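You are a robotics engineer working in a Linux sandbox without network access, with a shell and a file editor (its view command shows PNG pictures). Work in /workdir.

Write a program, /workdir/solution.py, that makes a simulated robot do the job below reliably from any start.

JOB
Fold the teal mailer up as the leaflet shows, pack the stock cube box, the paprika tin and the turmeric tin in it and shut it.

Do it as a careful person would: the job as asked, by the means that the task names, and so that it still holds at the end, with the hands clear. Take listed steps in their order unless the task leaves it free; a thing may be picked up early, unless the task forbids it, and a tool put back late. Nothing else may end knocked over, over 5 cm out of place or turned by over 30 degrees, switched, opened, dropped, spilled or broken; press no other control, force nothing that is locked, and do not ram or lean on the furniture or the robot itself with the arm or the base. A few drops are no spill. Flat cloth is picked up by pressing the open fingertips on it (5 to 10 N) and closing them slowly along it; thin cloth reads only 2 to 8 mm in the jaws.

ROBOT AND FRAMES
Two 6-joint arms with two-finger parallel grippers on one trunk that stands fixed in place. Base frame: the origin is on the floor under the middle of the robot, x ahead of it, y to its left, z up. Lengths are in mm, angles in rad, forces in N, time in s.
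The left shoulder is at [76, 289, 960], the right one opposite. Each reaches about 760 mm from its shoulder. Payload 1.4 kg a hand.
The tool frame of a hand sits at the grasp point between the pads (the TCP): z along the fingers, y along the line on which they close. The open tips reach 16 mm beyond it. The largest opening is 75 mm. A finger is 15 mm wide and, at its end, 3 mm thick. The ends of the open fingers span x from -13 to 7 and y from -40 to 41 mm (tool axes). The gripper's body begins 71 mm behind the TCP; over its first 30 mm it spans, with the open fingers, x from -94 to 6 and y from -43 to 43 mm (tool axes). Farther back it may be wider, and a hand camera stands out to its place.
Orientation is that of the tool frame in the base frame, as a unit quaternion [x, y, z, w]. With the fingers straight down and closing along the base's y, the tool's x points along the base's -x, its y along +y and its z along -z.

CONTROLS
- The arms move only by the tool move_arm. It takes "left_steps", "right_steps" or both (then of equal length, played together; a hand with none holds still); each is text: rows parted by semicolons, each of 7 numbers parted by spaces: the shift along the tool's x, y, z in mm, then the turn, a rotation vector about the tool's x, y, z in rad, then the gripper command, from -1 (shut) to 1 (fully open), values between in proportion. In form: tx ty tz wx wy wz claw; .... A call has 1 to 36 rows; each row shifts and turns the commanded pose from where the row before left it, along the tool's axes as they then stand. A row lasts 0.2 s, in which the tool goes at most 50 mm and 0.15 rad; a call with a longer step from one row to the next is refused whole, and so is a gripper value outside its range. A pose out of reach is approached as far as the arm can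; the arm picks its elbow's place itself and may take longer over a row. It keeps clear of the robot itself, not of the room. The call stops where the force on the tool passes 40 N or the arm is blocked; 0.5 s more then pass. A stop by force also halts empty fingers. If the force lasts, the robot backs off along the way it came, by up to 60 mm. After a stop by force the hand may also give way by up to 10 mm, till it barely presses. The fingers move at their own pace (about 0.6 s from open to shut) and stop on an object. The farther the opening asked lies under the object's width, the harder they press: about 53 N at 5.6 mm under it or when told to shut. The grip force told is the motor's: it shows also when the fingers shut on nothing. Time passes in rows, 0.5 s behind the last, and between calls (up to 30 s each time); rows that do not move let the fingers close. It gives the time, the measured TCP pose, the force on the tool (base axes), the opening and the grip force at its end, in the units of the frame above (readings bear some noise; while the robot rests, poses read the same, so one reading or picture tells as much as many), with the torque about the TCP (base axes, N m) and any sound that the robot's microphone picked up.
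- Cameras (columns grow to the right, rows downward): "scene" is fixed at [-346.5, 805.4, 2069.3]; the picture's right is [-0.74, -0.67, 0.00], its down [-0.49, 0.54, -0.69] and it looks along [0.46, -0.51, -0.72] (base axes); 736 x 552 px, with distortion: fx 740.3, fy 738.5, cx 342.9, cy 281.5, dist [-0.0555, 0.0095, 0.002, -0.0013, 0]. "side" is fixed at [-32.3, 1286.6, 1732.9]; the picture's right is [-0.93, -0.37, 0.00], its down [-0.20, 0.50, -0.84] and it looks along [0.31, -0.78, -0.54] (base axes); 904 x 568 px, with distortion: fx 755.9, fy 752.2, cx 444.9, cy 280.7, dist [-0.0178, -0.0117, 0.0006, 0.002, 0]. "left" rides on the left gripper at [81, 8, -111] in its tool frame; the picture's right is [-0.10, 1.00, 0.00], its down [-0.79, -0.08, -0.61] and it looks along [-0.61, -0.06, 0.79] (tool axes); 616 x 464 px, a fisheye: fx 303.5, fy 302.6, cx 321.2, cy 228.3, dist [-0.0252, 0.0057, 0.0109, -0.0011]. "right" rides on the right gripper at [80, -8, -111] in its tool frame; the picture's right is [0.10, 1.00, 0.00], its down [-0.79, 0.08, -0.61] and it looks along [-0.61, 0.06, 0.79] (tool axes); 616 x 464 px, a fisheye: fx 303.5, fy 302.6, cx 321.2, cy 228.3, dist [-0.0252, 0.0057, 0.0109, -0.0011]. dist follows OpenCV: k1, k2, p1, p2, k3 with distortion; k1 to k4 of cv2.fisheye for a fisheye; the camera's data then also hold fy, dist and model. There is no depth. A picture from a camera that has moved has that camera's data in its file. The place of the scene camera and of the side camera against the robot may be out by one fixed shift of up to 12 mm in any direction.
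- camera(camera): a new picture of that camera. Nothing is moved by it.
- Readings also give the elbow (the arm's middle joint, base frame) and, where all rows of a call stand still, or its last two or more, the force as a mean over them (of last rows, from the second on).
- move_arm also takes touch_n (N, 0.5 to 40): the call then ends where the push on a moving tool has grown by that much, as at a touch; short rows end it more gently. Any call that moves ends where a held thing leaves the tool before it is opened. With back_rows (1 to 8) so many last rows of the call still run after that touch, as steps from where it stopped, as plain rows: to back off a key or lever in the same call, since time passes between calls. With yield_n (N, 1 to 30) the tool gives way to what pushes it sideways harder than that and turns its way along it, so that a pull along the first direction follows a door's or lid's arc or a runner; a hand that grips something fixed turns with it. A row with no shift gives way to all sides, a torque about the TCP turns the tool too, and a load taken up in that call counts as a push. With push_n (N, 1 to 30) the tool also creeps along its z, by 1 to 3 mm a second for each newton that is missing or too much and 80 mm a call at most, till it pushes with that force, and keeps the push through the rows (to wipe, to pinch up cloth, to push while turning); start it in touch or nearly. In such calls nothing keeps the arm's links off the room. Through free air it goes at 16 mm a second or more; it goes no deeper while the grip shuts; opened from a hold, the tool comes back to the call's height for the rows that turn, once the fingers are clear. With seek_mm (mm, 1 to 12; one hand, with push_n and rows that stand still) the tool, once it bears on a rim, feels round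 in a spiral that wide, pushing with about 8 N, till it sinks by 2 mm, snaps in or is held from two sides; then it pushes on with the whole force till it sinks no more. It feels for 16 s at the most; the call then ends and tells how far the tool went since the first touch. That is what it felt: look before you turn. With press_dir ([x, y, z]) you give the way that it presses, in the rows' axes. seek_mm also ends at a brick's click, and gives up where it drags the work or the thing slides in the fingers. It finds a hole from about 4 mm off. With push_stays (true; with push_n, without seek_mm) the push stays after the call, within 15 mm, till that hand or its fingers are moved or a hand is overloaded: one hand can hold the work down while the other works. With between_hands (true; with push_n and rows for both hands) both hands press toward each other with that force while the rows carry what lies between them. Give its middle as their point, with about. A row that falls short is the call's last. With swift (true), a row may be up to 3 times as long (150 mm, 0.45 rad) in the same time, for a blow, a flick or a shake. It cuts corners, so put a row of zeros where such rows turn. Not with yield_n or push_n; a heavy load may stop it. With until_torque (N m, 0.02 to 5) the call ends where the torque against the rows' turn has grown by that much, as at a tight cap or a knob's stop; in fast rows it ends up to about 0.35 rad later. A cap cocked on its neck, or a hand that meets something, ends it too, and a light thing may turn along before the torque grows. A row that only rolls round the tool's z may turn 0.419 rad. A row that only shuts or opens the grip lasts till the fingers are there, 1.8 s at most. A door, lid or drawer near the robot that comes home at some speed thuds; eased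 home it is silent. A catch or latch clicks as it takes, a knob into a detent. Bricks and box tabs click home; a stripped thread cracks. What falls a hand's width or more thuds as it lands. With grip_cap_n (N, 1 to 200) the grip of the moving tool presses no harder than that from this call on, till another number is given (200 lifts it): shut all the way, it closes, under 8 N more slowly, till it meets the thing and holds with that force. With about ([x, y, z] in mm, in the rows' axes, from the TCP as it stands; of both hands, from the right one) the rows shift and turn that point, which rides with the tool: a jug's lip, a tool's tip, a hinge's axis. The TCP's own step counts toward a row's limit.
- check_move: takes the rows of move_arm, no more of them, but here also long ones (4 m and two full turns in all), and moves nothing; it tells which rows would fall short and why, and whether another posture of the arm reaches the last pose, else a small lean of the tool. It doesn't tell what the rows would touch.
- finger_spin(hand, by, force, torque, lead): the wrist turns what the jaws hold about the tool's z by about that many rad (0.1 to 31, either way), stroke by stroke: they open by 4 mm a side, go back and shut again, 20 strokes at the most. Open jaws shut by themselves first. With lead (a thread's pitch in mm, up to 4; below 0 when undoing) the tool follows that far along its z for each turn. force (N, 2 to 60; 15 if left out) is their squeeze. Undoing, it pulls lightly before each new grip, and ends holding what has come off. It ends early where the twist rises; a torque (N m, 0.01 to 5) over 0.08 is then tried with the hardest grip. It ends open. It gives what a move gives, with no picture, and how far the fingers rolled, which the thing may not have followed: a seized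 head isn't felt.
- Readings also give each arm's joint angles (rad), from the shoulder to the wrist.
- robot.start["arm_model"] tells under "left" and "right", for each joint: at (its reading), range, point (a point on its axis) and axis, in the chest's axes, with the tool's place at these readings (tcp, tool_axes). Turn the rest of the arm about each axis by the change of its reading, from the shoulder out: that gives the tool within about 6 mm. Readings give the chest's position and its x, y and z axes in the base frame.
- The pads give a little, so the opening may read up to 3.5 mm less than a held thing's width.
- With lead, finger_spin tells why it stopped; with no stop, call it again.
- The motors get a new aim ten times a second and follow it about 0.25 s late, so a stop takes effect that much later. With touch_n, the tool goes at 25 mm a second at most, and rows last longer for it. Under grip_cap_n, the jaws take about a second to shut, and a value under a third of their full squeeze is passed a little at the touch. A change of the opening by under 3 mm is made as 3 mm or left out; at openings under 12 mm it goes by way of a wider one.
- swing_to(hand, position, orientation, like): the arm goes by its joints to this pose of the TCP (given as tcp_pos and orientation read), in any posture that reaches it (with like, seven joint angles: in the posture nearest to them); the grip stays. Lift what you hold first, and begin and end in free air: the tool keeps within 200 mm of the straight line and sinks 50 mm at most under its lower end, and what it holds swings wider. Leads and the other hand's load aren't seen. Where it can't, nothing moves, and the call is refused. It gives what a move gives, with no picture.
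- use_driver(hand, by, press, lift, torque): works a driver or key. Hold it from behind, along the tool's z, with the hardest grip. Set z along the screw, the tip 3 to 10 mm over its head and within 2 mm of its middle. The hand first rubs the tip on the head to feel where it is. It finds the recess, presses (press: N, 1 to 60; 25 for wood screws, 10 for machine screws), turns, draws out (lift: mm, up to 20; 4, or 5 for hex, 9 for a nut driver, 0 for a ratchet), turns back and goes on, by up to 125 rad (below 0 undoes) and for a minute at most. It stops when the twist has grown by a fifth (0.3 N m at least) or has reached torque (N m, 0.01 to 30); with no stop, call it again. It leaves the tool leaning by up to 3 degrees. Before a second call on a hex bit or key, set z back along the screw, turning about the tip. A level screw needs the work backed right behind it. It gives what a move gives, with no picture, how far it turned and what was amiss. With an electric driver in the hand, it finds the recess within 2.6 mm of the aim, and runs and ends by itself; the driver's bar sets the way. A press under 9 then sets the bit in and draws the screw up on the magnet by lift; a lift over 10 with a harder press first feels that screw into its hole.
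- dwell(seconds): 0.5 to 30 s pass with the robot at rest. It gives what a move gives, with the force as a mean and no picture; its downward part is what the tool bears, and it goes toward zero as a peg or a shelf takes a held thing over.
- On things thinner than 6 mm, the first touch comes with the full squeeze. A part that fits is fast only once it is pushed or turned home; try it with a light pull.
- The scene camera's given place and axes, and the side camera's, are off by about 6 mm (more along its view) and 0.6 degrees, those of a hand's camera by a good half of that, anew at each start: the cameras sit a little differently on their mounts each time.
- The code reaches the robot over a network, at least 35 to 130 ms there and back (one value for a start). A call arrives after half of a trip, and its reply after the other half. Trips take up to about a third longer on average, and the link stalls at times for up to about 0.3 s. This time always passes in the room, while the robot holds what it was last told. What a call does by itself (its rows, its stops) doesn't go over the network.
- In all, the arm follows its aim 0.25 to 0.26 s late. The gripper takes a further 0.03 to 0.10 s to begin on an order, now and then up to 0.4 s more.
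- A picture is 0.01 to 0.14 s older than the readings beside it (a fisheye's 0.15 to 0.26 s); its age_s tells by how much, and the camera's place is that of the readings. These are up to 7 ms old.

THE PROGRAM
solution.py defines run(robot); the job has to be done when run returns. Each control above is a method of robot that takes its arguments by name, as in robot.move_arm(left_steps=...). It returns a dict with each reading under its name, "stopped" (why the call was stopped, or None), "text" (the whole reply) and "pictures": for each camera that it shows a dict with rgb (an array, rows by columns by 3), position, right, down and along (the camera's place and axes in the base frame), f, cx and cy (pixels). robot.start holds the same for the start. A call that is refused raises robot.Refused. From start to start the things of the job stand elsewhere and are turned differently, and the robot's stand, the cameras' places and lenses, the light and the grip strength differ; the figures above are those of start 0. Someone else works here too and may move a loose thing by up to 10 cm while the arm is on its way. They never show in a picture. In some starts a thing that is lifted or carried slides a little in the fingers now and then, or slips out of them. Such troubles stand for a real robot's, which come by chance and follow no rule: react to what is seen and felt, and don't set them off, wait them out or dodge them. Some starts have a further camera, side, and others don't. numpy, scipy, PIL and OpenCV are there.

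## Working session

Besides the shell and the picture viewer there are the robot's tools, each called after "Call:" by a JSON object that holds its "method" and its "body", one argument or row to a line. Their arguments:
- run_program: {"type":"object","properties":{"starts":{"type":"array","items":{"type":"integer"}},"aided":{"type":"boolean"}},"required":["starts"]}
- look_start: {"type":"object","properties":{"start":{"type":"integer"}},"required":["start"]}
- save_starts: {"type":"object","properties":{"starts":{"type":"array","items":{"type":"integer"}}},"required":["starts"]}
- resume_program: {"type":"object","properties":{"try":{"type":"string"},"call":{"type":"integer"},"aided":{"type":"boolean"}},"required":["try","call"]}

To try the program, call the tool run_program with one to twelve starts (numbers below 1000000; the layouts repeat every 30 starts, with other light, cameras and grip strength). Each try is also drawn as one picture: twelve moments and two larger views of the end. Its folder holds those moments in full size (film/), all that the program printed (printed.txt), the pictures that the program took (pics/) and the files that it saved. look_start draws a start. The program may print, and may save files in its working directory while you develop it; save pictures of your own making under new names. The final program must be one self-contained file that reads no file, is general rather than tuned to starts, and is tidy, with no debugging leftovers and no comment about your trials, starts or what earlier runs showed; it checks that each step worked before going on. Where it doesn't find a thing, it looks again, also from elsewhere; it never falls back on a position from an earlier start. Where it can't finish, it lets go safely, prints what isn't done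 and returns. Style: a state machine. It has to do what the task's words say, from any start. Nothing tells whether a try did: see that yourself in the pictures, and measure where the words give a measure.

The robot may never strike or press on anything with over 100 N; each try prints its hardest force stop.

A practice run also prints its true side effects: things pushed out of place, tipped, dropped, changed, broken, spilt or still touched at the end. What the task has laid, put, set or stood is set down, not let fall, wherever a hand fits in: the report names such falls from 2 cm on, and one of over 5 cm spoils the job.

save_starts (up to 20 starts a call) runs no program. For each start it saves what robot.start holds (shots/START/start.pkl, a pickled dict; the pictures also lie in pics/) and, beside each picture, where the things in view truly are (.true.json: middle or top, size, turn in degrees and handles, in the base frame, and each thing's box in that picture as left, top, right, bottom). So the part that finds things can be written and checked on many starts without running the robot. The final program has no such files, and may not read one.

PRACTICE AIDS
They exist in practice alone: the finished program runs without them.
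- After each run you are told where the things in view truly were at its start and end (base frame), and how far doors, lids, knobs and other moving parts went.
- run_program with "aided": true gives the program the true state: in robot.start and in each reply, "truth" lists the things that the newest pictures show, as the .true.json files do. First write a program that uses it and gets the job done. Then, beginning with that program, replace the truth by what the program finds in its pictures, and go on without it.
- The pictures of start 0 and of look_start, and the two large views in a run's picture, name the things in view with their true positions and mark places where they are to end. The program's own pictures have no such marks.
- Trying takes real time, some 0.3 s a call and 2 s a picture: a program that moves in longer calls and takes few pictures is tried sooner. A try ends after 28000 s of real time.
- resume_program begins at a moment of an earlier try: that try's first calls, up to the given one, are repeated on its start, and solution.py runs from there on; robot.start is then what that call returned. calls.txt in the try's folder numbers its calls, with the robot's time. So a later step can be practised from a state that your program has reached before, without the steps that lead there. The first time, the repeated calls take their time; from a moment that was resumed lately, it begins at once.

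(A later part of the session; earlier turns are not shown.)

```bash
cd /workdir; cat src/h_folds.py
```

```text
# ---------------------------------------------------------------- the folds


def springs_to(angle):
    """Where a crease comes to rest after it has been held at an angle."""
    return max(0.0, 0.62 * angle - 6)


def resists(mailer, name, length, start):
    """Torque in N mm with which a crease of some length, at rest at a start angle, pushes back."""
    return length * np.clip(0.06 * (mailer.angles[name] - start), 0.0, 1.6)


class Folds(Hands):

    def drag_to(self, place, press=5):
        """Slide the flat mailer to another place with the shut tips of both hands on its floor."""
        m, arms = self.mailer, self.body.arms

        def ways(goal):
            def build(m, p):
                stops = [m.moved(m.place + t * (goal - m.place)) for t in (0, 0.25, 0.5, 0.75, 1)]
                return [(stop, {hand: Step(touching(attitude(stops[2], s * p[hand + ' heading'], p[hand + ' back'], s * p[hand + ' out']),
                                                    stop.spot('floor', p[hand + ' u'], s * p[hand + ' v'], 3.0), -UP), -press * UP, 0.0)
                                for hand, s in SIDE.items()}) for stop in stops]
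            return [(build, {f'{hand} {name}': value for hand in SIDE for name, value in
                             (('heading', (-60, 35)), ('back', (-8, 15)), ('out', (20, 15)), ('u', (-5, 15)), ('v', (66, 8)))})]
        slack = vec(7, 7, 4)
        moments = self.plan_towards(place + np.clip(0.3 * (place - m.place), -slack, slack), ways)
        path = [steps for _, steps in moments]
        self.arrive({hand: Step(shifted(drawn_back(step.T, 40), 8 * UP), width=0.0) for hand, step in path[0].items()})
        self.confirm()
        self.go({hand: [Step(shifted(step.T, 4 * UP), speed=70), Step(step.T, step.push[:3], speed=25)] for hand, step in path[0].items()})
        start = {hand: path[0][hand].tip(arms[hand].now) for hand in SIDE}
        pull = {hand: 0.4 * press * capped(path[-1][hand].tip() - path[0][hand].tip(), 10) / 10 for hand in SIDE}
        for steps in path[1:] + path[-1:] * 2:
            self.go({hand: steps[hand].changed(force=pull[hand]) for hand in SIDE}, speed=45)
            lag = {hand: (steps[hand].tip() - path[0][hand].tip() + start[hand] - steps[hand].tip(arms[hand].now)) * LEVEL for hand in SIDE}
            self.note(f'lag {lag["left"][:2]} {lag["right"][:2]}')
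            pull = {hand: capped(pull[hand] + 0.12 * lag[hand], press) for hand in SIDE}
        ends = {hand: shifted(path[-1][hand].T, -lag[hand]) for hand in SIDE}
        self.go({hand: [Step(T, -press * UP), Step(shifted(T, 5 * UP)), Step(shifted(drawn_back(T, 40), 8 * UP))] for hand, T in ends.items()})
        self.mailer = Mailer(moments[-1][0].place, m.angles)

    def pinch_wing(self, hand='left', top=44, press=18):
        """Kink a flat wing up: one fingertip pins the lid behind the crease, the other pad lifts the wing's edge."""
        name, s, length, wide = f'{hand} wing', SIDE[hand], 49, 68.0
        self.plan([self.raising(hand)], mailer=self.mailer.bent({name: 18}))

        def way(facing):
            def build(m, p):
                out = m.way(0, s, 0)

                def placed(behind, angle, gap=0.0):
                    dx = length * cosd(angle) + 1.5 * sind(angle) + behind + gap
                    dy = length * sind(angle) - 1.5 * cosd(angle) - 1.5 - (angle == 0)
                    width, lifted = np.hypot(dx, dy), angle > 0
                    y, z = facing * (out * dx + UP * dy) / width, (out * dy - UP * dx) / width
                    R = np.c_[np.cross(y, z), y, z] @ ry(-p['tilt'])
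                    corner = vec(np.clip(0.5 + p['tilt'], -5, 6), -facing * (width / 2 + 3 * lifted), 16)
                    T = pose(R, m.spot('floor', 187, s * 87, 3.0) - (behind + 3 * lifted) * out - R @ corner)
                    return m.bent({name: angle}, (name,)), Step(T, -press * UP, width - 3 * (gap == 0), -facing * width * (0.5 if lifted else 0.05))
                (flat, seat), room = placed(wide - length - 5.5, 0, 5.5), wide - length - 10
                path = [(flat, Step(shifted(seat.T, 40 * UP), width=wide)), (flat, seat), placed(room, 0)]
                path += [placed(room * (1 - top * t / 50), top * t) for t in (0.25, 0.5, 0.75, 1)] + [placed(room * (1 - top / 50), 0.45 * top)]
                return [(bent, {hand: step}) for bent, step in path]
            return build, {'tilt': (18, 14)}
        above, seat, pinch, *lift, lower = steps = [steps[hand] for _, steps in self.plan([way(s), way(-s)], False)]
        self.make_room(hand, steps)
        self.arrive({hand: above})
        self.confirm()
        seat.speed, lower = 15, lower.changed(force=6 * UP)
        for step in lift + [lower]:
            step.width = length - 12
        self.go({hand: [Step(shifted(seat.T, 4 * UP), width=wide), seat]}, speed=60)
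        self.go({hand: [pinch] * 4}, grip_cap_n=15)
        self.note(f'shut w{self.body[hand].width:.1f}')
        self.go({hand: lift}, spin=0.4, grip_cap_n=10)
        self.note(f'lifted w{self.body[hand].width:.1f}')
        if self.body[hand].width > length - 9:
            self.body.dwell(4)
        self.go({hand: lower}, spin=0.5)
        loose = Step(lower.T, lower.push[:3], min(75.0, self.body[hand].width + 3), lower.push[3])
        self.go({hand: [loose, loose, Step(shifted(lower.T, 6 * UP), speed=100), Step(shifted(lower.T, 40 * UP), width=75.0)]}, grip_cap_n=GRIP)
        self.mailer = Mailer(self.mailer.place, {**self.mailer.angles, name: 0.55 * top - 6})

    def raise_back(self, top=None):
        self.fold(self.plan([self.raising('left', top)]), 14 if top else 5)

    def raising(self, hand, top=None):
        """The fingers slide under the kinked wing and the lid and lift the back wall. They may go on alone, and bend it far over."""
        s, wing, start = SIDE[hand], f'{hand} wing', self.mailer.angles['back']
        soft = (wing, f'{hand} back ear')

        def build(m, p):
            def lying(lean, skew):
                return m.frame[:3, :3] @ rz(-s * skew) @ rx(-s * lean) @ rz(s * p['roll']) @ DOWN
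            low, flat, last = lying(p['low lean'], p['skew']), lying(p['lean'], p['skew']), lying(p['end lean'], p['end skew'])
            inward, bearing, alone = [], [], []
            for v, w, speed in ((175, 45, None), (148, 7, None), (148, -3, 12), (146, 2, 20), (135, 2, 25), (124, 2, 25)):
                T = touching(low, carry(m.frame, (174, s * v, w)), -UP)
                inward.append((m.bent({}, soft), Step(T, width=0.0, speed=speed)))
            for v, push in ((104, 2), (86, 3.5)):
                T = touching(low, carry(m.frame, (174, s * v, 2.5)), -UP)
                bearing.append((m.bent({'back': 0}, soft + ('lid', 'flap')), Step(T, m.way(0, -push * s, 0), 0.0)))
            for angle, r, v in ((10, 114, 82), (24, 112, 80), (39, 108, 78), (55, 102, 74), (71, 92, 68),
                                (86, 78, 66), (102, 66, 66), (115, 57, 66), (126, 52, 66), (136, 51, 66))[:10 if top else 9]:
                bent = m.bent({'back': angle, wing: 30, 'lid': 0.1 * max(0, r - 58) - 1.6 * max(0, angle - 126)}, soft + ('lid',) * (r > 58))
                name = 'lid' if r > 58 else 'back'
                R = between(low, flat, angle / 20) if angle < 80 else between(flat, last, (angle - 80) / 50)
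                T = touching(R, bent.spot(name, 59 + r, s * v), bent.inward(name))
                push = resists(bent, 'back', 190, -6) / r * bent.inward('back') + m.way(0, -2 * s * (angle < 75), 0)
                bearing.append((bent, Step(T, push, 0.0)))
            for angle in (127, *np.linspace(137, top, 3)) if top else ():
                bent = m.bent({'back': angle, wing: 30, 'lid': 0}, soft)
                T = touching(last, bent.spot('back', 59 + 51, s * 66), bent.inward('back'))
                alone.append((bent, Step(T, m.way(-1, 0, np.interp(angle, (127, 140, top), (-7, -11, -16))), 0.0)))
            if start > 18:
                bearing = [(bent, step) for bent, step in bearing if bent.angles['back'] > start - 8]
                near = shifted(bearing[0][1].T, -np.interp(start, (20, 50), (12, 24)) * bearing[0][0].inward('back'))
                inward = [(m, Step(T, width=0.0)) for T in (drawn_back(near, 100), near)]
            rest = m.bent({'back': springs_to(top or 130), wing: 20}, soft)
            outward = [(bent, Step(step.T, 0.3 * step.push[:3], 0.0)) for bent, step in bearing[-2::-1]
                       if bent.angles['back'] > rest.angles['back']]
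            clear = touching(flat, rest.spot('back', 59 + 80, s * 70, -14), rest.inward('back'))
            outward += [(rest, Step(clear, width=0.0)), (rest, Step(drawn_back(clear, 100), width=0.0))]
            return Script(hand, on_floor(m, p, s * (66 - p['apart'])), inward, bearing, outward, alone)
        free = {'low lean': (54, 3), 'lean': (70, 2), 'skew': (-16, 4), 'roll': (-2, 4), 'end lean': (48, 8), 'end skew': (14, 8),
                'hold u': (4, 5), 'apart': (25, 12), **holder(OTHER[hand], -96, -47, 13, (12, 5, 10))}
        return build, free

    def kink(self, name, top):
        """Give a flat wall a set: one hand pins it to the table, the other tips the mailer up by its flap."""
        rest, front = springs_to(top), name == 'front'

        def way(hand, facing):
            s, other = SIDE[hand], OTHER[hand]

            def build(m, p):
                clear, _, pin = holding(m, p, *((-75, s * p['along']) if front else (-p['along'], s * 120)))
                tipped = [m.tipped(name, angle) for angle in (*np.linspace(0, top, 4), (top + rest) / 2, rest)]
                level = m.bent({name: rest}, (name, 'flap'))
                return [(stop, {hand: step, other: grip}) for stop, step, grip in
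                        zip([m, *tipped, level, level], [clear] + [pin] * 6 + [clear] * 2, by_flap(other, facing, p, tipped + [level]))]
            free = ({'along': (70, 10), **holder(hand, 10, -34, 42, (45, 12, 8)), 'grip lean': (43, 25), 'grip v': (28, 15)} if front else
                    {'along': (12, 10), **holder(hand, 0, -24, 46, (30, 12, 8)), 'grip lean': (70, 20), 'grip v': (50, 10)})
            return build, free
        hands = ('left', 'right') if front else (name.split()[0],)
        moments = self.plan([way(hand, facing * SIDE[hand]) for facing in (1, -1) for hand in hands])
        hand, other = moments[0][1]
        clear, pin = moments[0][1][hand], moments[1][1][hand]
        near, (above, *held, down, away) = Step(shifted(pin.T, 4 * UP), speed=70), [steps[other].T for _, steps in moments]
        self.arrive(moments[0][1])
        self.confirm()
        self.take(other, held[0])
        self.go({hand: [near, pin]})
        self.go({other: held[1:4], hand: pin}, speed=80, spin=0.35)
        self.note(f'tipped F{self.body[hand].force}')
        self.body.dwell(5)
        self.go({other: held[4:], hand: pin}, speed=80, spin=0.35)
        self.go({hand: [near, clear]})
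        self.note('free')
        self.go({other: down}, speed=80, spin=0.35)
        self.release(other, down, away)
        self.mailer = Mailer(self.mailer.place, moments[-1][0].angles)

    def press_front(self, top=158):
        """Get the fingers under the front wall and bend it far over, so that it stays upright."""
        start = self.mailer.angles['front']

        def way(hand):
            s = SIDE[hand]

            def build(m, p):
                first = attitude(m, p['heading'], p['back'], p['left'])
                last = attitude(m, p['heading'], p['end back'], p['end left'])

                def placed(angle, off=0.0):
                    bent = m.bent({'front': angle}, ('front',) * bool(angle < 70))
                    reach, normal = np.interp(angle, (35, 70, 110, 158), (39, 48, 52, 52)), bent.inward('front')
                    T = touching(between(first, last, (angle - 55) / 60), bent.spot('front', -59 - reach, p['v']), normal)
                    T = shifted(beneath(T, bent, 'front') if angle < 70 else T, -off * normal)
                    push = resists(bent, 'front', 190, start - 5) / 48
                    push = np.interp(angle, (125, 140, 155), (push, 11, 17)) * unit(normal - np.interp(angle, (100, 135), (0, 0.4)) * UP)
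                    return bent, Step(shifted(T, max(0, TABLE + 4 - lowest(T, 0.0)) * UP), (off == 0) * push, 0.0)
                bent, near = placed(start, 12)
                ahead = np.interp(start, (30, 60), (22, 0))
                inward = [(bent, Step(shifted(near.T, m.way(*by)), width=0.0)) for by in ((-15 - ahead, 0, 35), (-6 - ahead, 0, 2), (-6, 0, 0))]
                bearing = [placed(angle) for angle in np.linspace(start, top, int((top - start) / 15) + 2)]
                rest = springs_to(top)
                outward = [(bent, step.changed(force=-0.7 * step.push[:3])) for bent, step in bearing[-2::-1] if bent.angles['front'] > rest]
                bent, clear = placed(rest, 14)
                outward += [(bent, clear), (bent, Step(shifted(clear.T, m.way(-12, 10 * s, 40)), width=0.0))]
                return Script(hand, on_floor(m, p, p['v'] - s * p['apart']), inward, bearing, outward)
            return build, {'heading': (-70 * s, 30), 'back': (-47, 4), 'left': (23 * s, 12), 'end back': (-34, 10), 'end left': (42 * s, 10),
                           'v': (0, 25), 'hold u': (15, 5), 'apart': (42, 12), **holder(OTHER[hand], -90, -5, 41, (20, 8, 8))}
        self.fold(self.plan([way('left'), way('right')]), 14)

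    def turn_ear(self, hand, end, top=145):
        name, s, e = f'{hand} {end} ear', SIDE[hand], 1 if end == 'back' else -1
        start = self.mailer.angles[name]

        def build(m, p):
            def lying(lean, skew):
                return m.frame[:3, :3] @ rz(-s * e * skew) @ rx(-s * lean) @ rz(s * p['roll']) @ DOWN
            first, last = lying(p['lean'], p['skew']), lying(p['end lean'], p['end skew'])

            def placed(angle, off=0.0):
                bent = m.bent({name: angle}, (name,))
                point = bent.spot(name, e * (59 + np.interp(angle, (80, top), (p['height'], 14))), s * (95 + 42), -off)
                T = touching(between(first, last, angle / top), point, bent.inward(name))
                return bent, Step(T, (off == 0) * resists(bent, name, 55, start - 10) / 42 * bent.inward(name), 0.0)
            bearing = [placed(angle) for angle in np.linspace(start, top, int((top - start) / 20) + 2)]
            near = placed(start, 12)[1]
            inward = [(m, Step(drawn_back(near.T, 60), width=0.0)), (m, near)]
            outward = [placed(angle, 3) for angle in np.linspace(top - 10, springs_to(top), 3)] + [placed(springs_to(top), 15)]
            outward.append((outward[-1][0], Step(drawn_back(outward[-1][1].T, 60), width=0.0)))
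            return Script(hand, on_floor(m, p, -s * p['apart']), inward, bearing, outward)
        free = {'lean': (48, 12), 'skew': (15 - 12 * e, 15), 'roll': (22, 25), 'end lean': (47 + 4 * e, 15), 'end skew': (-10 - 28 * e, 20),
                'height': (24, 3), 'hold u': (0, 10), 'apart': (35, 15), **holder(OTHER[hand], -82, -9, 22)}
        self.fold(self.plan([(build, free)]), 6)

    def roll_side(self, hand):
        """Lift a side over its ears, roll its inner wall down with one finger while the other backs it, and snap it home."""
        s, angles = SIDE[hand], self.mailer.angles
        outer, top, inner = (f'{hand} {part}' for part in ('outer', 'top', 'inner'))
        soft = (outer, top, inner, f'{hand} front ear', f'{hand} back ear')
        first, kink = min(angles[outer] + 2, 80), angles[top] + angles[inner]

        def build(m, p):
            def shaped(up, over):
                strip = np.interp(over, (0, 30, 80, 114, 146, 180), (0, 15, 66, 92, 90, 79))
                return m.bent({outer: up, top: strip, inner: over - strip}, soft)

            def lying(lean, tilt):
                return m.frame[:3, :3] @ rx(-s * lean) @ ry(tilt) @ DOWN
            low, u, bearing, sprung = lying(p['lean'], p['low tilt']), p['u'], [], kink > 45
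            for up in np.linspace(first, 88, int((88 - first) / 15) + 2):
                if sprung:
                    bent = m.bent({outer: up}, soft)
                    T = touching(lying(max(38, 100 - up), p['tilt']), bent.spot(outer, u, s * (98.2 + 42)), bent.inward(outer), 75.0, s)
                    bearing.append((bent, Step(T, min(3.0, 1 + (up - first) / 15) * bent.inward(outer), 75.0, s * 37.5)))
                else:
                    bent = shaped(up, kink + np.interp(up, (first, first + 15, first + 75), (0, 6, 18)))
                    R = between(lying(40, p['tilt']), low, np.interp(up, (40, 88), (1, 0)))
                    T = touching(R, bent.spot(inner, u, s * (163.2 + 38)), bent.inward(inner))
                    bearing.append((bent, Step(beneath(T, bent, inner), min(2.5, 1 + (up - first) / 15) * bent.inward(inner), 0.0)))
            T = shifted(bearing[0][1].T, -8 * m.inward(outer if sprung else inner))
            T = shifted(T, max(0, TABLE + 5 - lowest(T, 75.0 * sprung)) * UP)
            inward = [(m.bent({}, soft), Step(shifted(T, m.way(0, s * v, w)), width=75.0 * sprung)) for v, w in ((45, 40), (30, 12 * sprung), (0, 0))]
            for over, lean, r, gap in ((25, 38, 38, 12), (44, 35, 35, 10), (62, 31, 31, 8), (80, 25, 27, 5), (98, 18, 25, 3), (114, 10, 25, 2),
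                                       (130, 4, 28, 1), (144, 0, 33, 1), (154, 0, 38, 1), (166, 0, 39, 0), (180, 0, 39, 0)):
                bent, R = shaped(90, over), lying(lean, p['tilt'])
                point = bent.spot(inner, u, s * (163.2 + r + 10 * (sprung and r < 30)))
                width = min(75, (99.7 + gap - (point - m.frame[:3, 3]) @ m.way(0, s, 0)) / cosd(lean))
                T = touching(R, point, bent.inward(inner), width, -s)
                down = np.interp(over, (50, 80, 115, 154, 180), (2, 4, 5.5, 5, 3))
                if over > min(kink + 12, 90):
                    bearing.append((bent, Step(T, m.way(0, -2.5 * s * (over < 100), -down), width, -s * width / 2)))
            done = shaped(90, 180)
            T = pose(R, done.spot('floor', u, s * 95, 23)) @ pose(p=-TIP)
            if kink > 150:
                inward, bearing = [(done, Step(drawn_back(T, mm), width=50.0)) for mm in (60, 0)], []
            snapped = about(T @ pose(p=TIP - (0, 0, 26)), m.way(s, 0, 0), 13) @ T
            outward = [(done, Step(T, width=26.0))] * 3 + [(done, Step(drawn_back(T, 70), width=26.0))]
            return Script(hand, on_floor(m, p, -s * p['apart']), inward, bearing + [(done, Step(T, width=0.0))], outward,
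                          finish=[(done, Step(snapped, width=10.0))])
        free = {'lean': (48, 6), 'low tilt': (-8, 15), 'tilt': (-27, 10), 'u': (0, 6), 'hold u': (-3, 12), 'apart': (44, 15),
                **holder(OTHER[hand], -78, -12, 27)}
        script, clicks = self.plan([(build, free)]), self.body.clicks + 2
        self.fold(script, lambda hand, hold: self.snap(hand, hold, clicks))
        return self.body.clicks >= clicks

    def snap(self, hand, hold, clicks):
        """Squeeze the rolled wall and rock its top inward till its tabs have clicked home. Gives where the fingertips held it."""
        arm, axis = self.body[hand], self.mailer.way(SIDE[hand], 0, 0)
        for _ in range(3):
            T = arm.now
            self.go({hand: [Step(T, width=0.0)] * 3, OTHER[hand]: hold})
            self.note(f'squeezed w{arm.width:.1f}')
            if arm.width < 12:
                break
        for grip, angle in product((GRIP, 55), (0, 7, 13, 19, 25)):
            rocked = Step(about(T @ pose(p=TIP - (0, 0, 26)), axis, angle) @ T, -(4 + angle / 4) * UP, 0.0)
            if self.body.clicks < clicks and (angle or grip > GRIP) and self.in_way(hand, [rocked]) > -10:
                with suppress(Trouble):
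                    self.go({hand: [rocked if angle else Step(T, width=14.0)] * 2, OTHER[hand]: hold}, grip_cap_n=grip)
                self.note(f'rocked {angle} w{arm.width:.1f} gap {self.in_way(hand, [rocked]):.0f}')
        return carry(T, TIP)

    def twist(self, hands, name, top, lid=0.0):
        """Take a wing or the flap between the fingers and turn it about its crease, while the lid leans by some angle."""
        start, upright = self.mailer.angles[name], self.mailer.angles['lid']
        rest = start + np.sign(top - start) * springs_to(abs(top - start))
        back = upright + np.sign(lid) * springs_to(abs(lid))

        def way(hand, facing):
            s = SIDE[hand]

            def build(m, p):
                grip = pose(edgewise(s * p['lean'], facing), (265, s * p['along'], 1.5) if name == 'flap' else (p['along'], s * 118, 1.5))

                def placed(angle, leaning, width=0.0, away=0.0):
                    bent = m.bent({name: angle, 'lid': leaning}, (name,))
                    return bent, Step(drawn_back(bent.fold(name) @ grip, away), width=width)
                inward = [placed(start, upright, 45.0, 50)] + [placed(start, upright, width) for width in (45.0, 15.0, 0.0)]
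                bearing = [placed(start + (top - start) * t, upright + lid * t) for t in np.linspace(0, 1, int(abs(top - start) / 22) + 2)]
                outward = [placed((top + rest) / 2, (upright + lid + back) / 2), placed(rest, back), placed(rest, back, 15.0),
                           placed(rest, back, 30.0), placed(rest, back, 30.0, 50)]
                return Script(hand, on_floor(m, p, -s * p['apart']), inward, bearing, outward)
            free = ({'lean': (42, 10), 'along': (70, 4), 'apart': (22, 12), **holder(OTHER[hand], 0, -31, 2)} if name == 'flap' else
                    {'lean': (36, 20), 'along': (188, 5), 'apart': (32, 12), **holder(OTHER[hand], -80, -11, 22)})
            return build, {**free, 'hold u': (-3, 10)}
        self.fold(self.plan([way(hand, facing * SIDE[hand]) for facing in (1, -1) for hand in hands]), 5)

    def crimp_wing(self, hand):
        """One finger sweeps a wing over; then both press it flat against the lid."""
        name, s = f'{hand} wing', SIDE[hand]
        start, lid = self.mailer.angles[name], self.mailer.angles['lid']

        def build(m, p):
            def placed(angle, push=1, free=0.0):
                bent = m.bent({name: angle, 'lid': lid + np.interp(angle - start, (0, 20, 90), (0, 4, 2))}, (name, 'lid'))
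                normal, lean = bent.inward(name), np.interp(angle, (60, 150), (p['lean'], 0))
                r, gap = np.interp(angle, (30, 80, 130), (41, 38, 34)), np.interp(angle, (0, 60, 100, 130), (25, 12, 5, 0))
                force = push * resists(bent, name, 103, start - 8) / 38 * (normal + bent.inward('lid') * max(0, -cosd(angle)))
                return bent, astride(bent, name, r, s * p['along'], lean, p['tilt'], s, gap + 2 * free, force).changed(-free * normal)
            bearing = [placed(angle) for angle in np.linspace(start, 170, int((170 - start) / 20) + 2)]
            (bent, flat), near, (rest, clear) = bearing[-1], placed(start, 0, 10)[1], placed(103, 0, 10)
            inward = [(m, Step(drawn_back(near.T, 55), width=near.width)), (m.bent({}, (name,)), near)]
            outward = [placed(140, 0, 2), (rest, clear), (rest, Step(drawn_back(clear.T, 55), width=clear.width))]
            return Script(hand, on_floor(m, p, -s * p['apart']), inward, bearing + [(bent, Step(flat.T, width=0.0))], outward)
        free = {'tilt': (47, 8), 'along': (-172, 3), 'lean': (10, 6), 'hold u': (-4, 10), 'apart': (30, 12), **holder(OTHER[hand], 0, -34, 2)}
        self.fold(self.plan([(build, free)]), 8)

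    def tucking(self, hand):
        """One hand stands behind the box. The other, astride lid and flap, steers the flap in behind the front wall."""
        s, lid, flap = SIDE[hand], self.mailer.angles['lid'], self.mailer.angles['flap']

        def build(m, p):
            path = []
            for angle, fold, r, gap, press in ((lid, flap, 36, 14, 0), (lid + 5, flap + 10, 36, 6, 0), (lid + 12, 100, 34, 3, 0),
                                               (26, 112, 32, 1, 0), (40, 115, 31, 1, 2), (52, 115, 30, 1, 4.5),
                                               (61, 115, 29, 1, 5.5), (66, 115, 28, 0, 5.5), (71, 113, 26, 0, 5)):
                if len(path) < 3 or angle > lid + 15 or angle > 70:
                    bent = m.bent({'lid': angle, 'flap': fold}, ('flap', 'lid'))
                    push = press * bent.inward('flap') + min(1, (angle - lid) / 12) * (2.5 * bent.inward('lid') - UP)
                    path.append((bent, astride(bent, 'flap', r, s * p['along'], max(14, angle - 12), p['tilt'], -s, gap, push)))
            near = path[0][1].changed(-8 * m.inward('flap'))
            inward = [(m, Step(drawn_back(near.T, 50), width=near.width)), (m, near)]
            last, rest = path[-1][1], m.bent({'lid': 74, 'flap': 99}, ('flap', 'lid'))
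            T = shifted(last.T, m.way(-8, 0, 0))
            loose = [Step(T, -3 * UP, last.width + 16)] * 2 + [Step(drawn_back(T, mm), width=last.width + 16) for mm in (10, 60)]
            return Script(hand, holding(m, p, 68, s * p['along'], 0.0), inward, path, [(rest, step) for step in loose])
        return build, {'tilt': (47, 12), 'along': (-20, 12), **holder(OTHER[hand], -16, 15, 44)}

    def tuck(self):
        self.fold(self.plan([self.tucking(hand) for hand in SIDE]), 0.5)

    def press_lid(self):
        start = min(self.mailer.angles['lid'], 85)

        def way(hand):
            def build(m, p):
                R = attitude(m, SIDE[hand] * p['heading'], p['back'], SIDE[hand] * p['out'])

                def placed(angle, push=0.0, off=0.0):
                    bent = m.bent({'lid': angle, 'flap': 180 - angle}, ('lid', 'flap'))
                    return bent, Step(touching(R, bent.spot('lid', 117 + 88, 0, -off), bent.inward('lid')), -push * UP, 0.0)
                bearing = [placed(start + (90 - start) * t, push) for t, push in ((0, 2), (0.35, 5), (0.7, 7), (1, 9), (1, 14))]
                return Script(hand, None, [placed(start, 0, 45), placed(start, 0, 8)], bearing, [placed(90, 0, 5), placed(90, 0, 60)])
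            return build, {'heading': (-40, 30), 'back': (-5, 10), 'out': (10, 10)}
        self.fold_alone(self.plan([way(hand) for hand in SIDE], False), 10)
```

```bash
cd /workdir; cat src/m_job.py src/l_look.py
```

```text
# ---------------------------------------------------------------- the job

class State(Enum):
    SURVEY, INSPECT, WORK, SHIFT, RECOVER, GIVE_UP, END = range(7)


class Job(Looker):
    """A state machine: look, do the leaflet's first step that is not done yet, and look again."""

    def __init__(self, robot):
        super().__init__(Body(robot))
        self.tries, self.shifts, self.mishaps = Counter(), Counter(), 0
        self.step, self.action = 'find the mailer and the goods', None
        self.better_place = self.trouble = None

    def leaflet(self):
        """The steps that are still to do, in their order."""
        a = self.mailer.angles

        def short(name, step, angle):
            return a[name] < angle - 3 * self.tries[step]
        if all(angle < 45 for name, angle in a.items() if 'ear' in name):
            if a['back'] < 18 and a['left wing'] < 10:
                yield 'lift the left wing', self.pinch_wing
            if a['back'] < 62:
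                yield 'raise the back wall', self.raise_back
            if a['front'] < 16:
                yield 'crease the front wall', partial(self.kink, 'front', 60)
            if short('back', 'set the back wall', 91 if a['front'] < 45 else 79):
                yield 'set the back wall', partial(self.raise_back, 160)
            if short('front', 'set the front wall', 91):
                yield 'set the front wall', self.press_front
        for hand, end in product(SIDE, ('back', 'front')):
            if hand not in self.latched and a[f'{hand} outer'] < 45 and short(f'{hand} {end} ear', f'turn the {hand} {end} ear in', 76):
                yield f'turn the {hand} {end} ear in', partial(self.turn_ear, hand, end)
        for hand in ('right', 'left'):
            if hand not in self.latched:
                if a[f'{hand} wing'] > 8:
                    yield f'flatten the {hand} wing', partial(self.twist, [hand], f'{hand} wing', -22)
                if a[f'{hand} outer'] < 6:
                    yield f'crease the {hand} side', partial(self.kink, f'{hand} outer', 27)
                yield f'roll the {hand} side in', partial(self.latch, hand)
        if a['lid'] < 35:
            if a['flap'] < 50:
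                yield 'fold the flap', partial(self.twist, list(SIDE), 'flap', 118, -30)
            for hand in ('right', 'left'):
                if short(f'{hand} wing', f'fold the {hand} wing', 94):
                    yield f'fold the {hand} wing', partial(self.crimp_wing, hand)
            for name in sorted(GOODS, key=lambda name: np.linalg.norm(self.goods[name].T[:3, 3] - self.body['right'].chain.shoulder)):
                if not self.packed(name):
                    yield f'pack the {name}', partial(self.pack, name)
        if a['lid'] < 64:
            yield 'tuck the flap in', self.tuck
        if a['lid'] < 86:
            yield 'press the lid shut', self.press_lid

    def latch(self, hand):
        if self.roll_side(hand):
            self.latched.add(hand)

    def on_survey(self):
        self.survey()
        return State.INSPECT

    def on_inspect(self):
        unseen = self.inspect()
        for name in unseen:
            if self.step == f'pack the {name}':
                self.search_goods([name])
        self.step, self.action = next(self.leaflet(), (None, None))
        return State.END if self.step is None else State.WORK if self.tries[self.step] < 5 else State.GIVE_UP

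    def on_work(self):
        self.may_move = self.shifts[self.step] < 2 + self.tries[self.step]
        self.tries[self.step] += 1
        try:
            self.action()
        except Misplaced as misplaced:
            self.tries[self.step] -= 1
            self.better_place = misplaced.args[0]
            return State.SHIFT
        return State.INSPECT

    def on_shift(self):
        self.shifts[self.step] += 1
        if self.mailer.angles['back'] > 45:
            self.carry_to(self.better_place)
            return State.INSPECT
        self.drag_to(self.better_place)
        flat = max(self.mailer.angles.values()) < 5
        return State.SURVEY if flat and np.linalg.norm((self.mailer.place - self.surveyed.place)[:2]) > 90 else State.INSPECT

    def on_recover(self):
        self.mishaps += 1
        if self.mishaps > 25:
            return State.GIVE_UP
        if self.mailer is not None:
            self.put_back()
            self.back_off()
        return State.INSPECT if self.room.board else State.SURVEY

    def on_give_up(self):
        with suppress(Trouble):
            self.park()
        print(f'Not done: {self.step}, and all that follows it. Last trouble: {self.trouble or "the step had no effect"}.')
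        return State.END

    def run(self, state=State.SURVEY):
        while state is not State.END:
            try:
                state = getattr(self, 'on_' + state.name.lower())()
            except (Trouble, self.body.robot.Refused) as trouble:
                self.note(f'TROUBLE {trouble}')
                self.trouble, state = trouble, State.RECOVER


# ---------------------------------------------------------------- looking

def lookout(hand, target, heading, elevation, distance):
    """The step in which a hand's camera has a target in plain view above the fingertips."""
    camera = target - distance * rz(heading) @ vec(cosd(elevation), 0, -sind(elevation))
    return Step(pose(leaning(heading, 76 - elevation), camera) @ pose(p=-MOUNTS[hand][:3, 3]), width=75.0)


def share_in_view(camera, place):
    """How much of the flat blank's outline a hand's camera would see above the fingers."""
    x, y, z = carry(inverse(camera) @ frame_of(place), outline_points()[0]).T
    return np.mean((np.abs(np.arctan2(x, z)) < 0.9) & (np.abs(np.arctan2(y, z) + 0.2) < 0.55))


class Looker(Packer):
    """Finds the mailer and the goods, and keeps track of them."""

    def __init__(self, body):
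        super().__init__(body)
        self.fixed = {name: None for name in ('scene', 'side') if name in body.robot.start['pictures']}
        self.last_seen = self.surveyed = None
        self.latched = set()

    def view(self, camera):
        view = self.body.look(camera)
        if self.fixed.get(camera) is not None:
            view.pose = self.fixed[camera]
        for hand, arm in self.body.arms.items():
            centres = carry(arm.stand(arm.errors), balls(arm.chain, (arm.q + arm.errors[:6])[None], np.array([arm.width]))[0])
            if hand != camera:
                view.hide(centres, RADII + 6)
            else:
                finger = np.vstack([FINGERTIP, FINGER_SKIN]) + (0, arm.width / 2, 0)
                for part in (finger, finger * (1, -1, 1), PALM * (1, 1.7, 1)):
                    view.hide_solid(carry(arm.now, part))
        if camera in self.fixed:
            view.hide_solid(block((0, TRUNK_FRONT), (-400, 400), (TRUNK_HIGH - 40, TRUNK_HIGH)))
        if self.taken_at is not None:
            view.hide(self.body['right'].now[None, :3, 3], [48])
        return view

    def park(self):
        for hand in SIDE if self.mailer else ():
            if self.body[hand].now[2, 3] < TABLE + 68:
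                self.rest(hand)
        self.go({hand: [Step(pose(DOWN, (270, 400 * s, 950)), width=75.0)] for hand, s in SIDE.items()}, speed=200, by_joints=True)

    def locate_blank(self):
        """The blank's rough place from the fixed cameras, or else from the hands' cameras."""
        views = [self.view(name) for name in self.fixed]
        place, share = find_blank(views)
        for hand, s in SIDE.items():
            if share < 0.8:
                self.go({hand: lookout(hand, vec(460, 100 * s, TABLE), -35 * s, 55, 450)}, speed=200, by_joints=True)
                views.append(self.view(hand))
                self.park()
                place, share = find_blank(views)
        if share < 0.8:
            raise Trouble('the flat mailer is nowhere to be seen')
        return place, views

    def study_blank(self, hand, place):
        """Pictures of the blank from many attitudes of a hand, each with the camera's pose over the blank. They also show the camera's mount."""
        arm, s, rng, middle = self.body[hand], SIDE[hand], np.random.default_rng(1), vec(*place[:2], TABLE)
        near = middle + (arm.chain.shoulder - middle) * LEVEL * max(0, 1 - 560 / np.linalg.norm((middle - arm.chain.shoulder) * LEVEL))
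        poses = [lookout(hand, middle + 60 * UP, heading * s, 55, 400).T for heading in (-60, -35)]
        poses += [pose(leaning(rng.uniform(-70, 70) + 10 - 20 * s, rng.uniform(-15, 40)) @ rx(rng.uniform(-25, 25)),
                       near + rng.uniform((-60, -120, 70), (90, 120, 130))) for _ in range(400)]
        poses = [T for T in poses if share_in_view(T @ arm.mount, place) > 0.4]
        poses = [T for T in poses if leeway(arm.joints_for(T)) > 0.12][:10]
        shots, mounts = [], []
        while poses:
            T = poses.pop(np.argmin([np.abs(arm.joints_for(T) - arm.q).max() for T in poses]))
            self.go({hand: [T, T]}, speed=200, spin=0.7, by_joints=True)
            view = self.view(hand)
            seen = find_blank([view], place[2] + np.arange(-9, 10, 3))[0]
            camera, weight, count = camera_over_blank(view, inverse(frame_of(seen)) @ view.pose)
            shots += [(view, camera, weight)] * (count > 60)
            mounts.append(find_mount(view, MOUNTS[hand]))
        mounts = [mount for mount in mounts if mount is not None]
        if len(shots) < 6 or not mounts:
            raise Trouble(f'the {hand} camera sees too little of the mailer')
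        arm.mount = MOUNTS[hand] @ nudge(np.median(mounts, 0))
        self.park()
        return shots

    def survey(self):
        """The flat blank is the ruler by which both arms and all cameras are set right."""
        self.park()
        place, _ = self.locate_blank()
        shots = self.study_blank('left', place) + self.study_blank('right', place)
        after, views = self.locate_blank()
        if np.linalg.norm(after - place) > 9:
            raise Moved('the mailer has moved')
        place, misfit = calibrate(self.body, shots, place)
        self.note(f'calibrated {place} {np.round(misfit).astype(int)}')
        for view in views[:len(self.fixed)]:
            camera, _, count = camera_over_blank(view, inverse(frame_of(find_blank([view], [place[2]])[0])) @ view.pose)
            if count > 120:
                self.fixed[view.name] = frame_of(place) @ camera
        self.mailer = self.last_seen = self.surveyed = Mailer(place)
        if self.room.board is None:
            self.room.edge, self.room.far = self.mailer.cloud[:, 0].min() + 10, max(self.mailer.cloud[:, 0].max() + 10, 650)
            self.search_goods(GOODS)
            self.room.board = BOARD.at(pose(self.goods[BOX].T[:3, :3], self.goods['paprika tin'].T[:3, 3] - 16 * UP))

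    def support(self, spot):
        """The height of what lies under a point of the map."""
        point = vec(*spot, TABLE + 6)
        return TABLE + (3 if self.mailer.holds(point) else 12 if not self.room.board or self.room.board.gap(point) < 0 else 0)

    def trusted(self):
        return [self.view(name) for name, camera in self.fixed.items() if camera is not None]

    def track_good(self, name, views):
        """Find a thing where it was, or else anywhere in reach. Tells whether it was seen."""
        share, T = fit_good(views, name, self.goods[name].T[:3, 3]) if name in self.goods else (0, None)
        if share < 0.5:
            reach = np.linalg.norm(MAP - self.body['right'].chain.shoulder[:2], axis=2) < 760
            T = find_good(views, name, reach & (MAP[..., 0] > self.room.edge - 60), self.support)
        if T is not None:
            self.goods[name] = GOODS[name].at(T)
        return T is not None

    def search_goods(self, names):
        """Look for things with the right hand's camera from one place after another till all are found."""
        names, shoulder = list(names), self.body['right'].chain.shoulder
        targets = [self.goods[name].T[:3, 3] for name in names if name in self.goods][:1]
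        for target in targets + [vec(x, y, TABLE) for x, y in ((480, -200), (420, 40), (420, -380), (600, -60))]:
            if names:
                step = lookout('right', target, heading_of(target - shoulder), 58, 360)
                try:
                    self.make_room('right', [step])
                    self.travel('right', step.T, step.width)
                except Blocked:
                    continue
                views = [self.view('right')] + self.trusted()
                names = [name for name in names if not self.track_good(name, views)]
        if names:
            raise Trouble(f'the {names[0]} is nowhere to be seen')

    def sight_good(self, name):
        if not self.track_good(name, [self.view('right')]):
            raise Moved(f'the {name} is not under the hand')
        return self.goods[name].T

    def inspect(self):
        """Look at the mailer with both hands from its front corners, and at the goods."""
        m, self.room.in_hand = self.mailer, None
        target = m.spot('floor', 25, 0, 25 + 55 * sind(m.angles['back']) * cosd(m.angles['lid']))

        def build(p):
            return [(m, {hand: lookout(hand, target, 0.5 * m.place[2] - s * p[hand], p['elevation'], p['distance']) for hand, s in SIDE.items()})]
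        free = {'left': (48, 10), 'right': (48, 10), 'elevation': (54, 4), 'distance': (400, 30)}
        self.arrive(build(self.room.best(build, free)[2])[0][1])
        views = [self.view(hand) for hand in SIDE] + self.trusted()
        self.perceive(views)
        return [name for name in GOODS if not self.track_good(name, views)]

    def judge(self, views):
        """The state of the mailer that the pictures bear out best. The search begins with what is expected, and widens."""
        expected, near, far = self.mailer, vec(15, 15, 6), vec(60, 60, 15)
        known = {name: expected.angles[name] for hand in self.latched for name in NAMES if re.match(f'{hand} (top|inner|.*ear)', name)}
        before = expected.bent({**self.last_seen.angles, **known})
        starts = [(expected, near), (before, near), (expected, far), (before, far)]
        starts += [(before.bent({name: angle}), near * 2) for name, angle in product(('back', 'lid'), (75, 50, 25, 0, 90))]
        found = []
        for start, spread in starts:
            fit = Fit(views, start, known)
            fit.slide(spread)
            fit.settle()
            found.append((fit.share(), mailer_of(fit.state)))
            if found[-1][0] > 0.64:
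                break
        share, mailer = max(found, key=lambda end: end[0])
        self.note(f'judged {share:.2f} after {len(found)}')
        if share < 0.4:
            raise Trouble('the mailer is not to be made out')
        return mailer

    def perceive(self, views):
        """Take in the mailer as it is seen. What lies in it has moved with it."""
        self.mailer = self.judge(views)
        motion = self.mailer.frame @ inverse(self.last_seen.frame)
        self.goods.update({name: thing.at(motion @ thing.T) for name, thing in self.goods.items() if self.last_seen.holds(thing.T[:3, 3])})
        self.latched = {hand for hand in self.latched if self.mailer.angles[f'{hand} outer'] > 70}
        self.last_seen = self.mailer

    def confirm(self):
        """Make sure that the mailer still lies where the hands have come for it."""
        self.compare([self.view(hand) for hand in SIDE] + self.trusted()[:1])

    def compare(self, views):
        fit = Fit(views, self.mailer, NAMES)
        fit.polish((10, 6, 4, 3))
        self.note(f'confirmed {fit.share():.2f} {(fit.state - fit.expected)[:3]}')
        if fit.share() < 0.25 or np.linalg.norm((fit.state - fit.expected)[:3] * (1, 1, 1.5)) > 6:
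            raise Moved('the mailer has moved')
```

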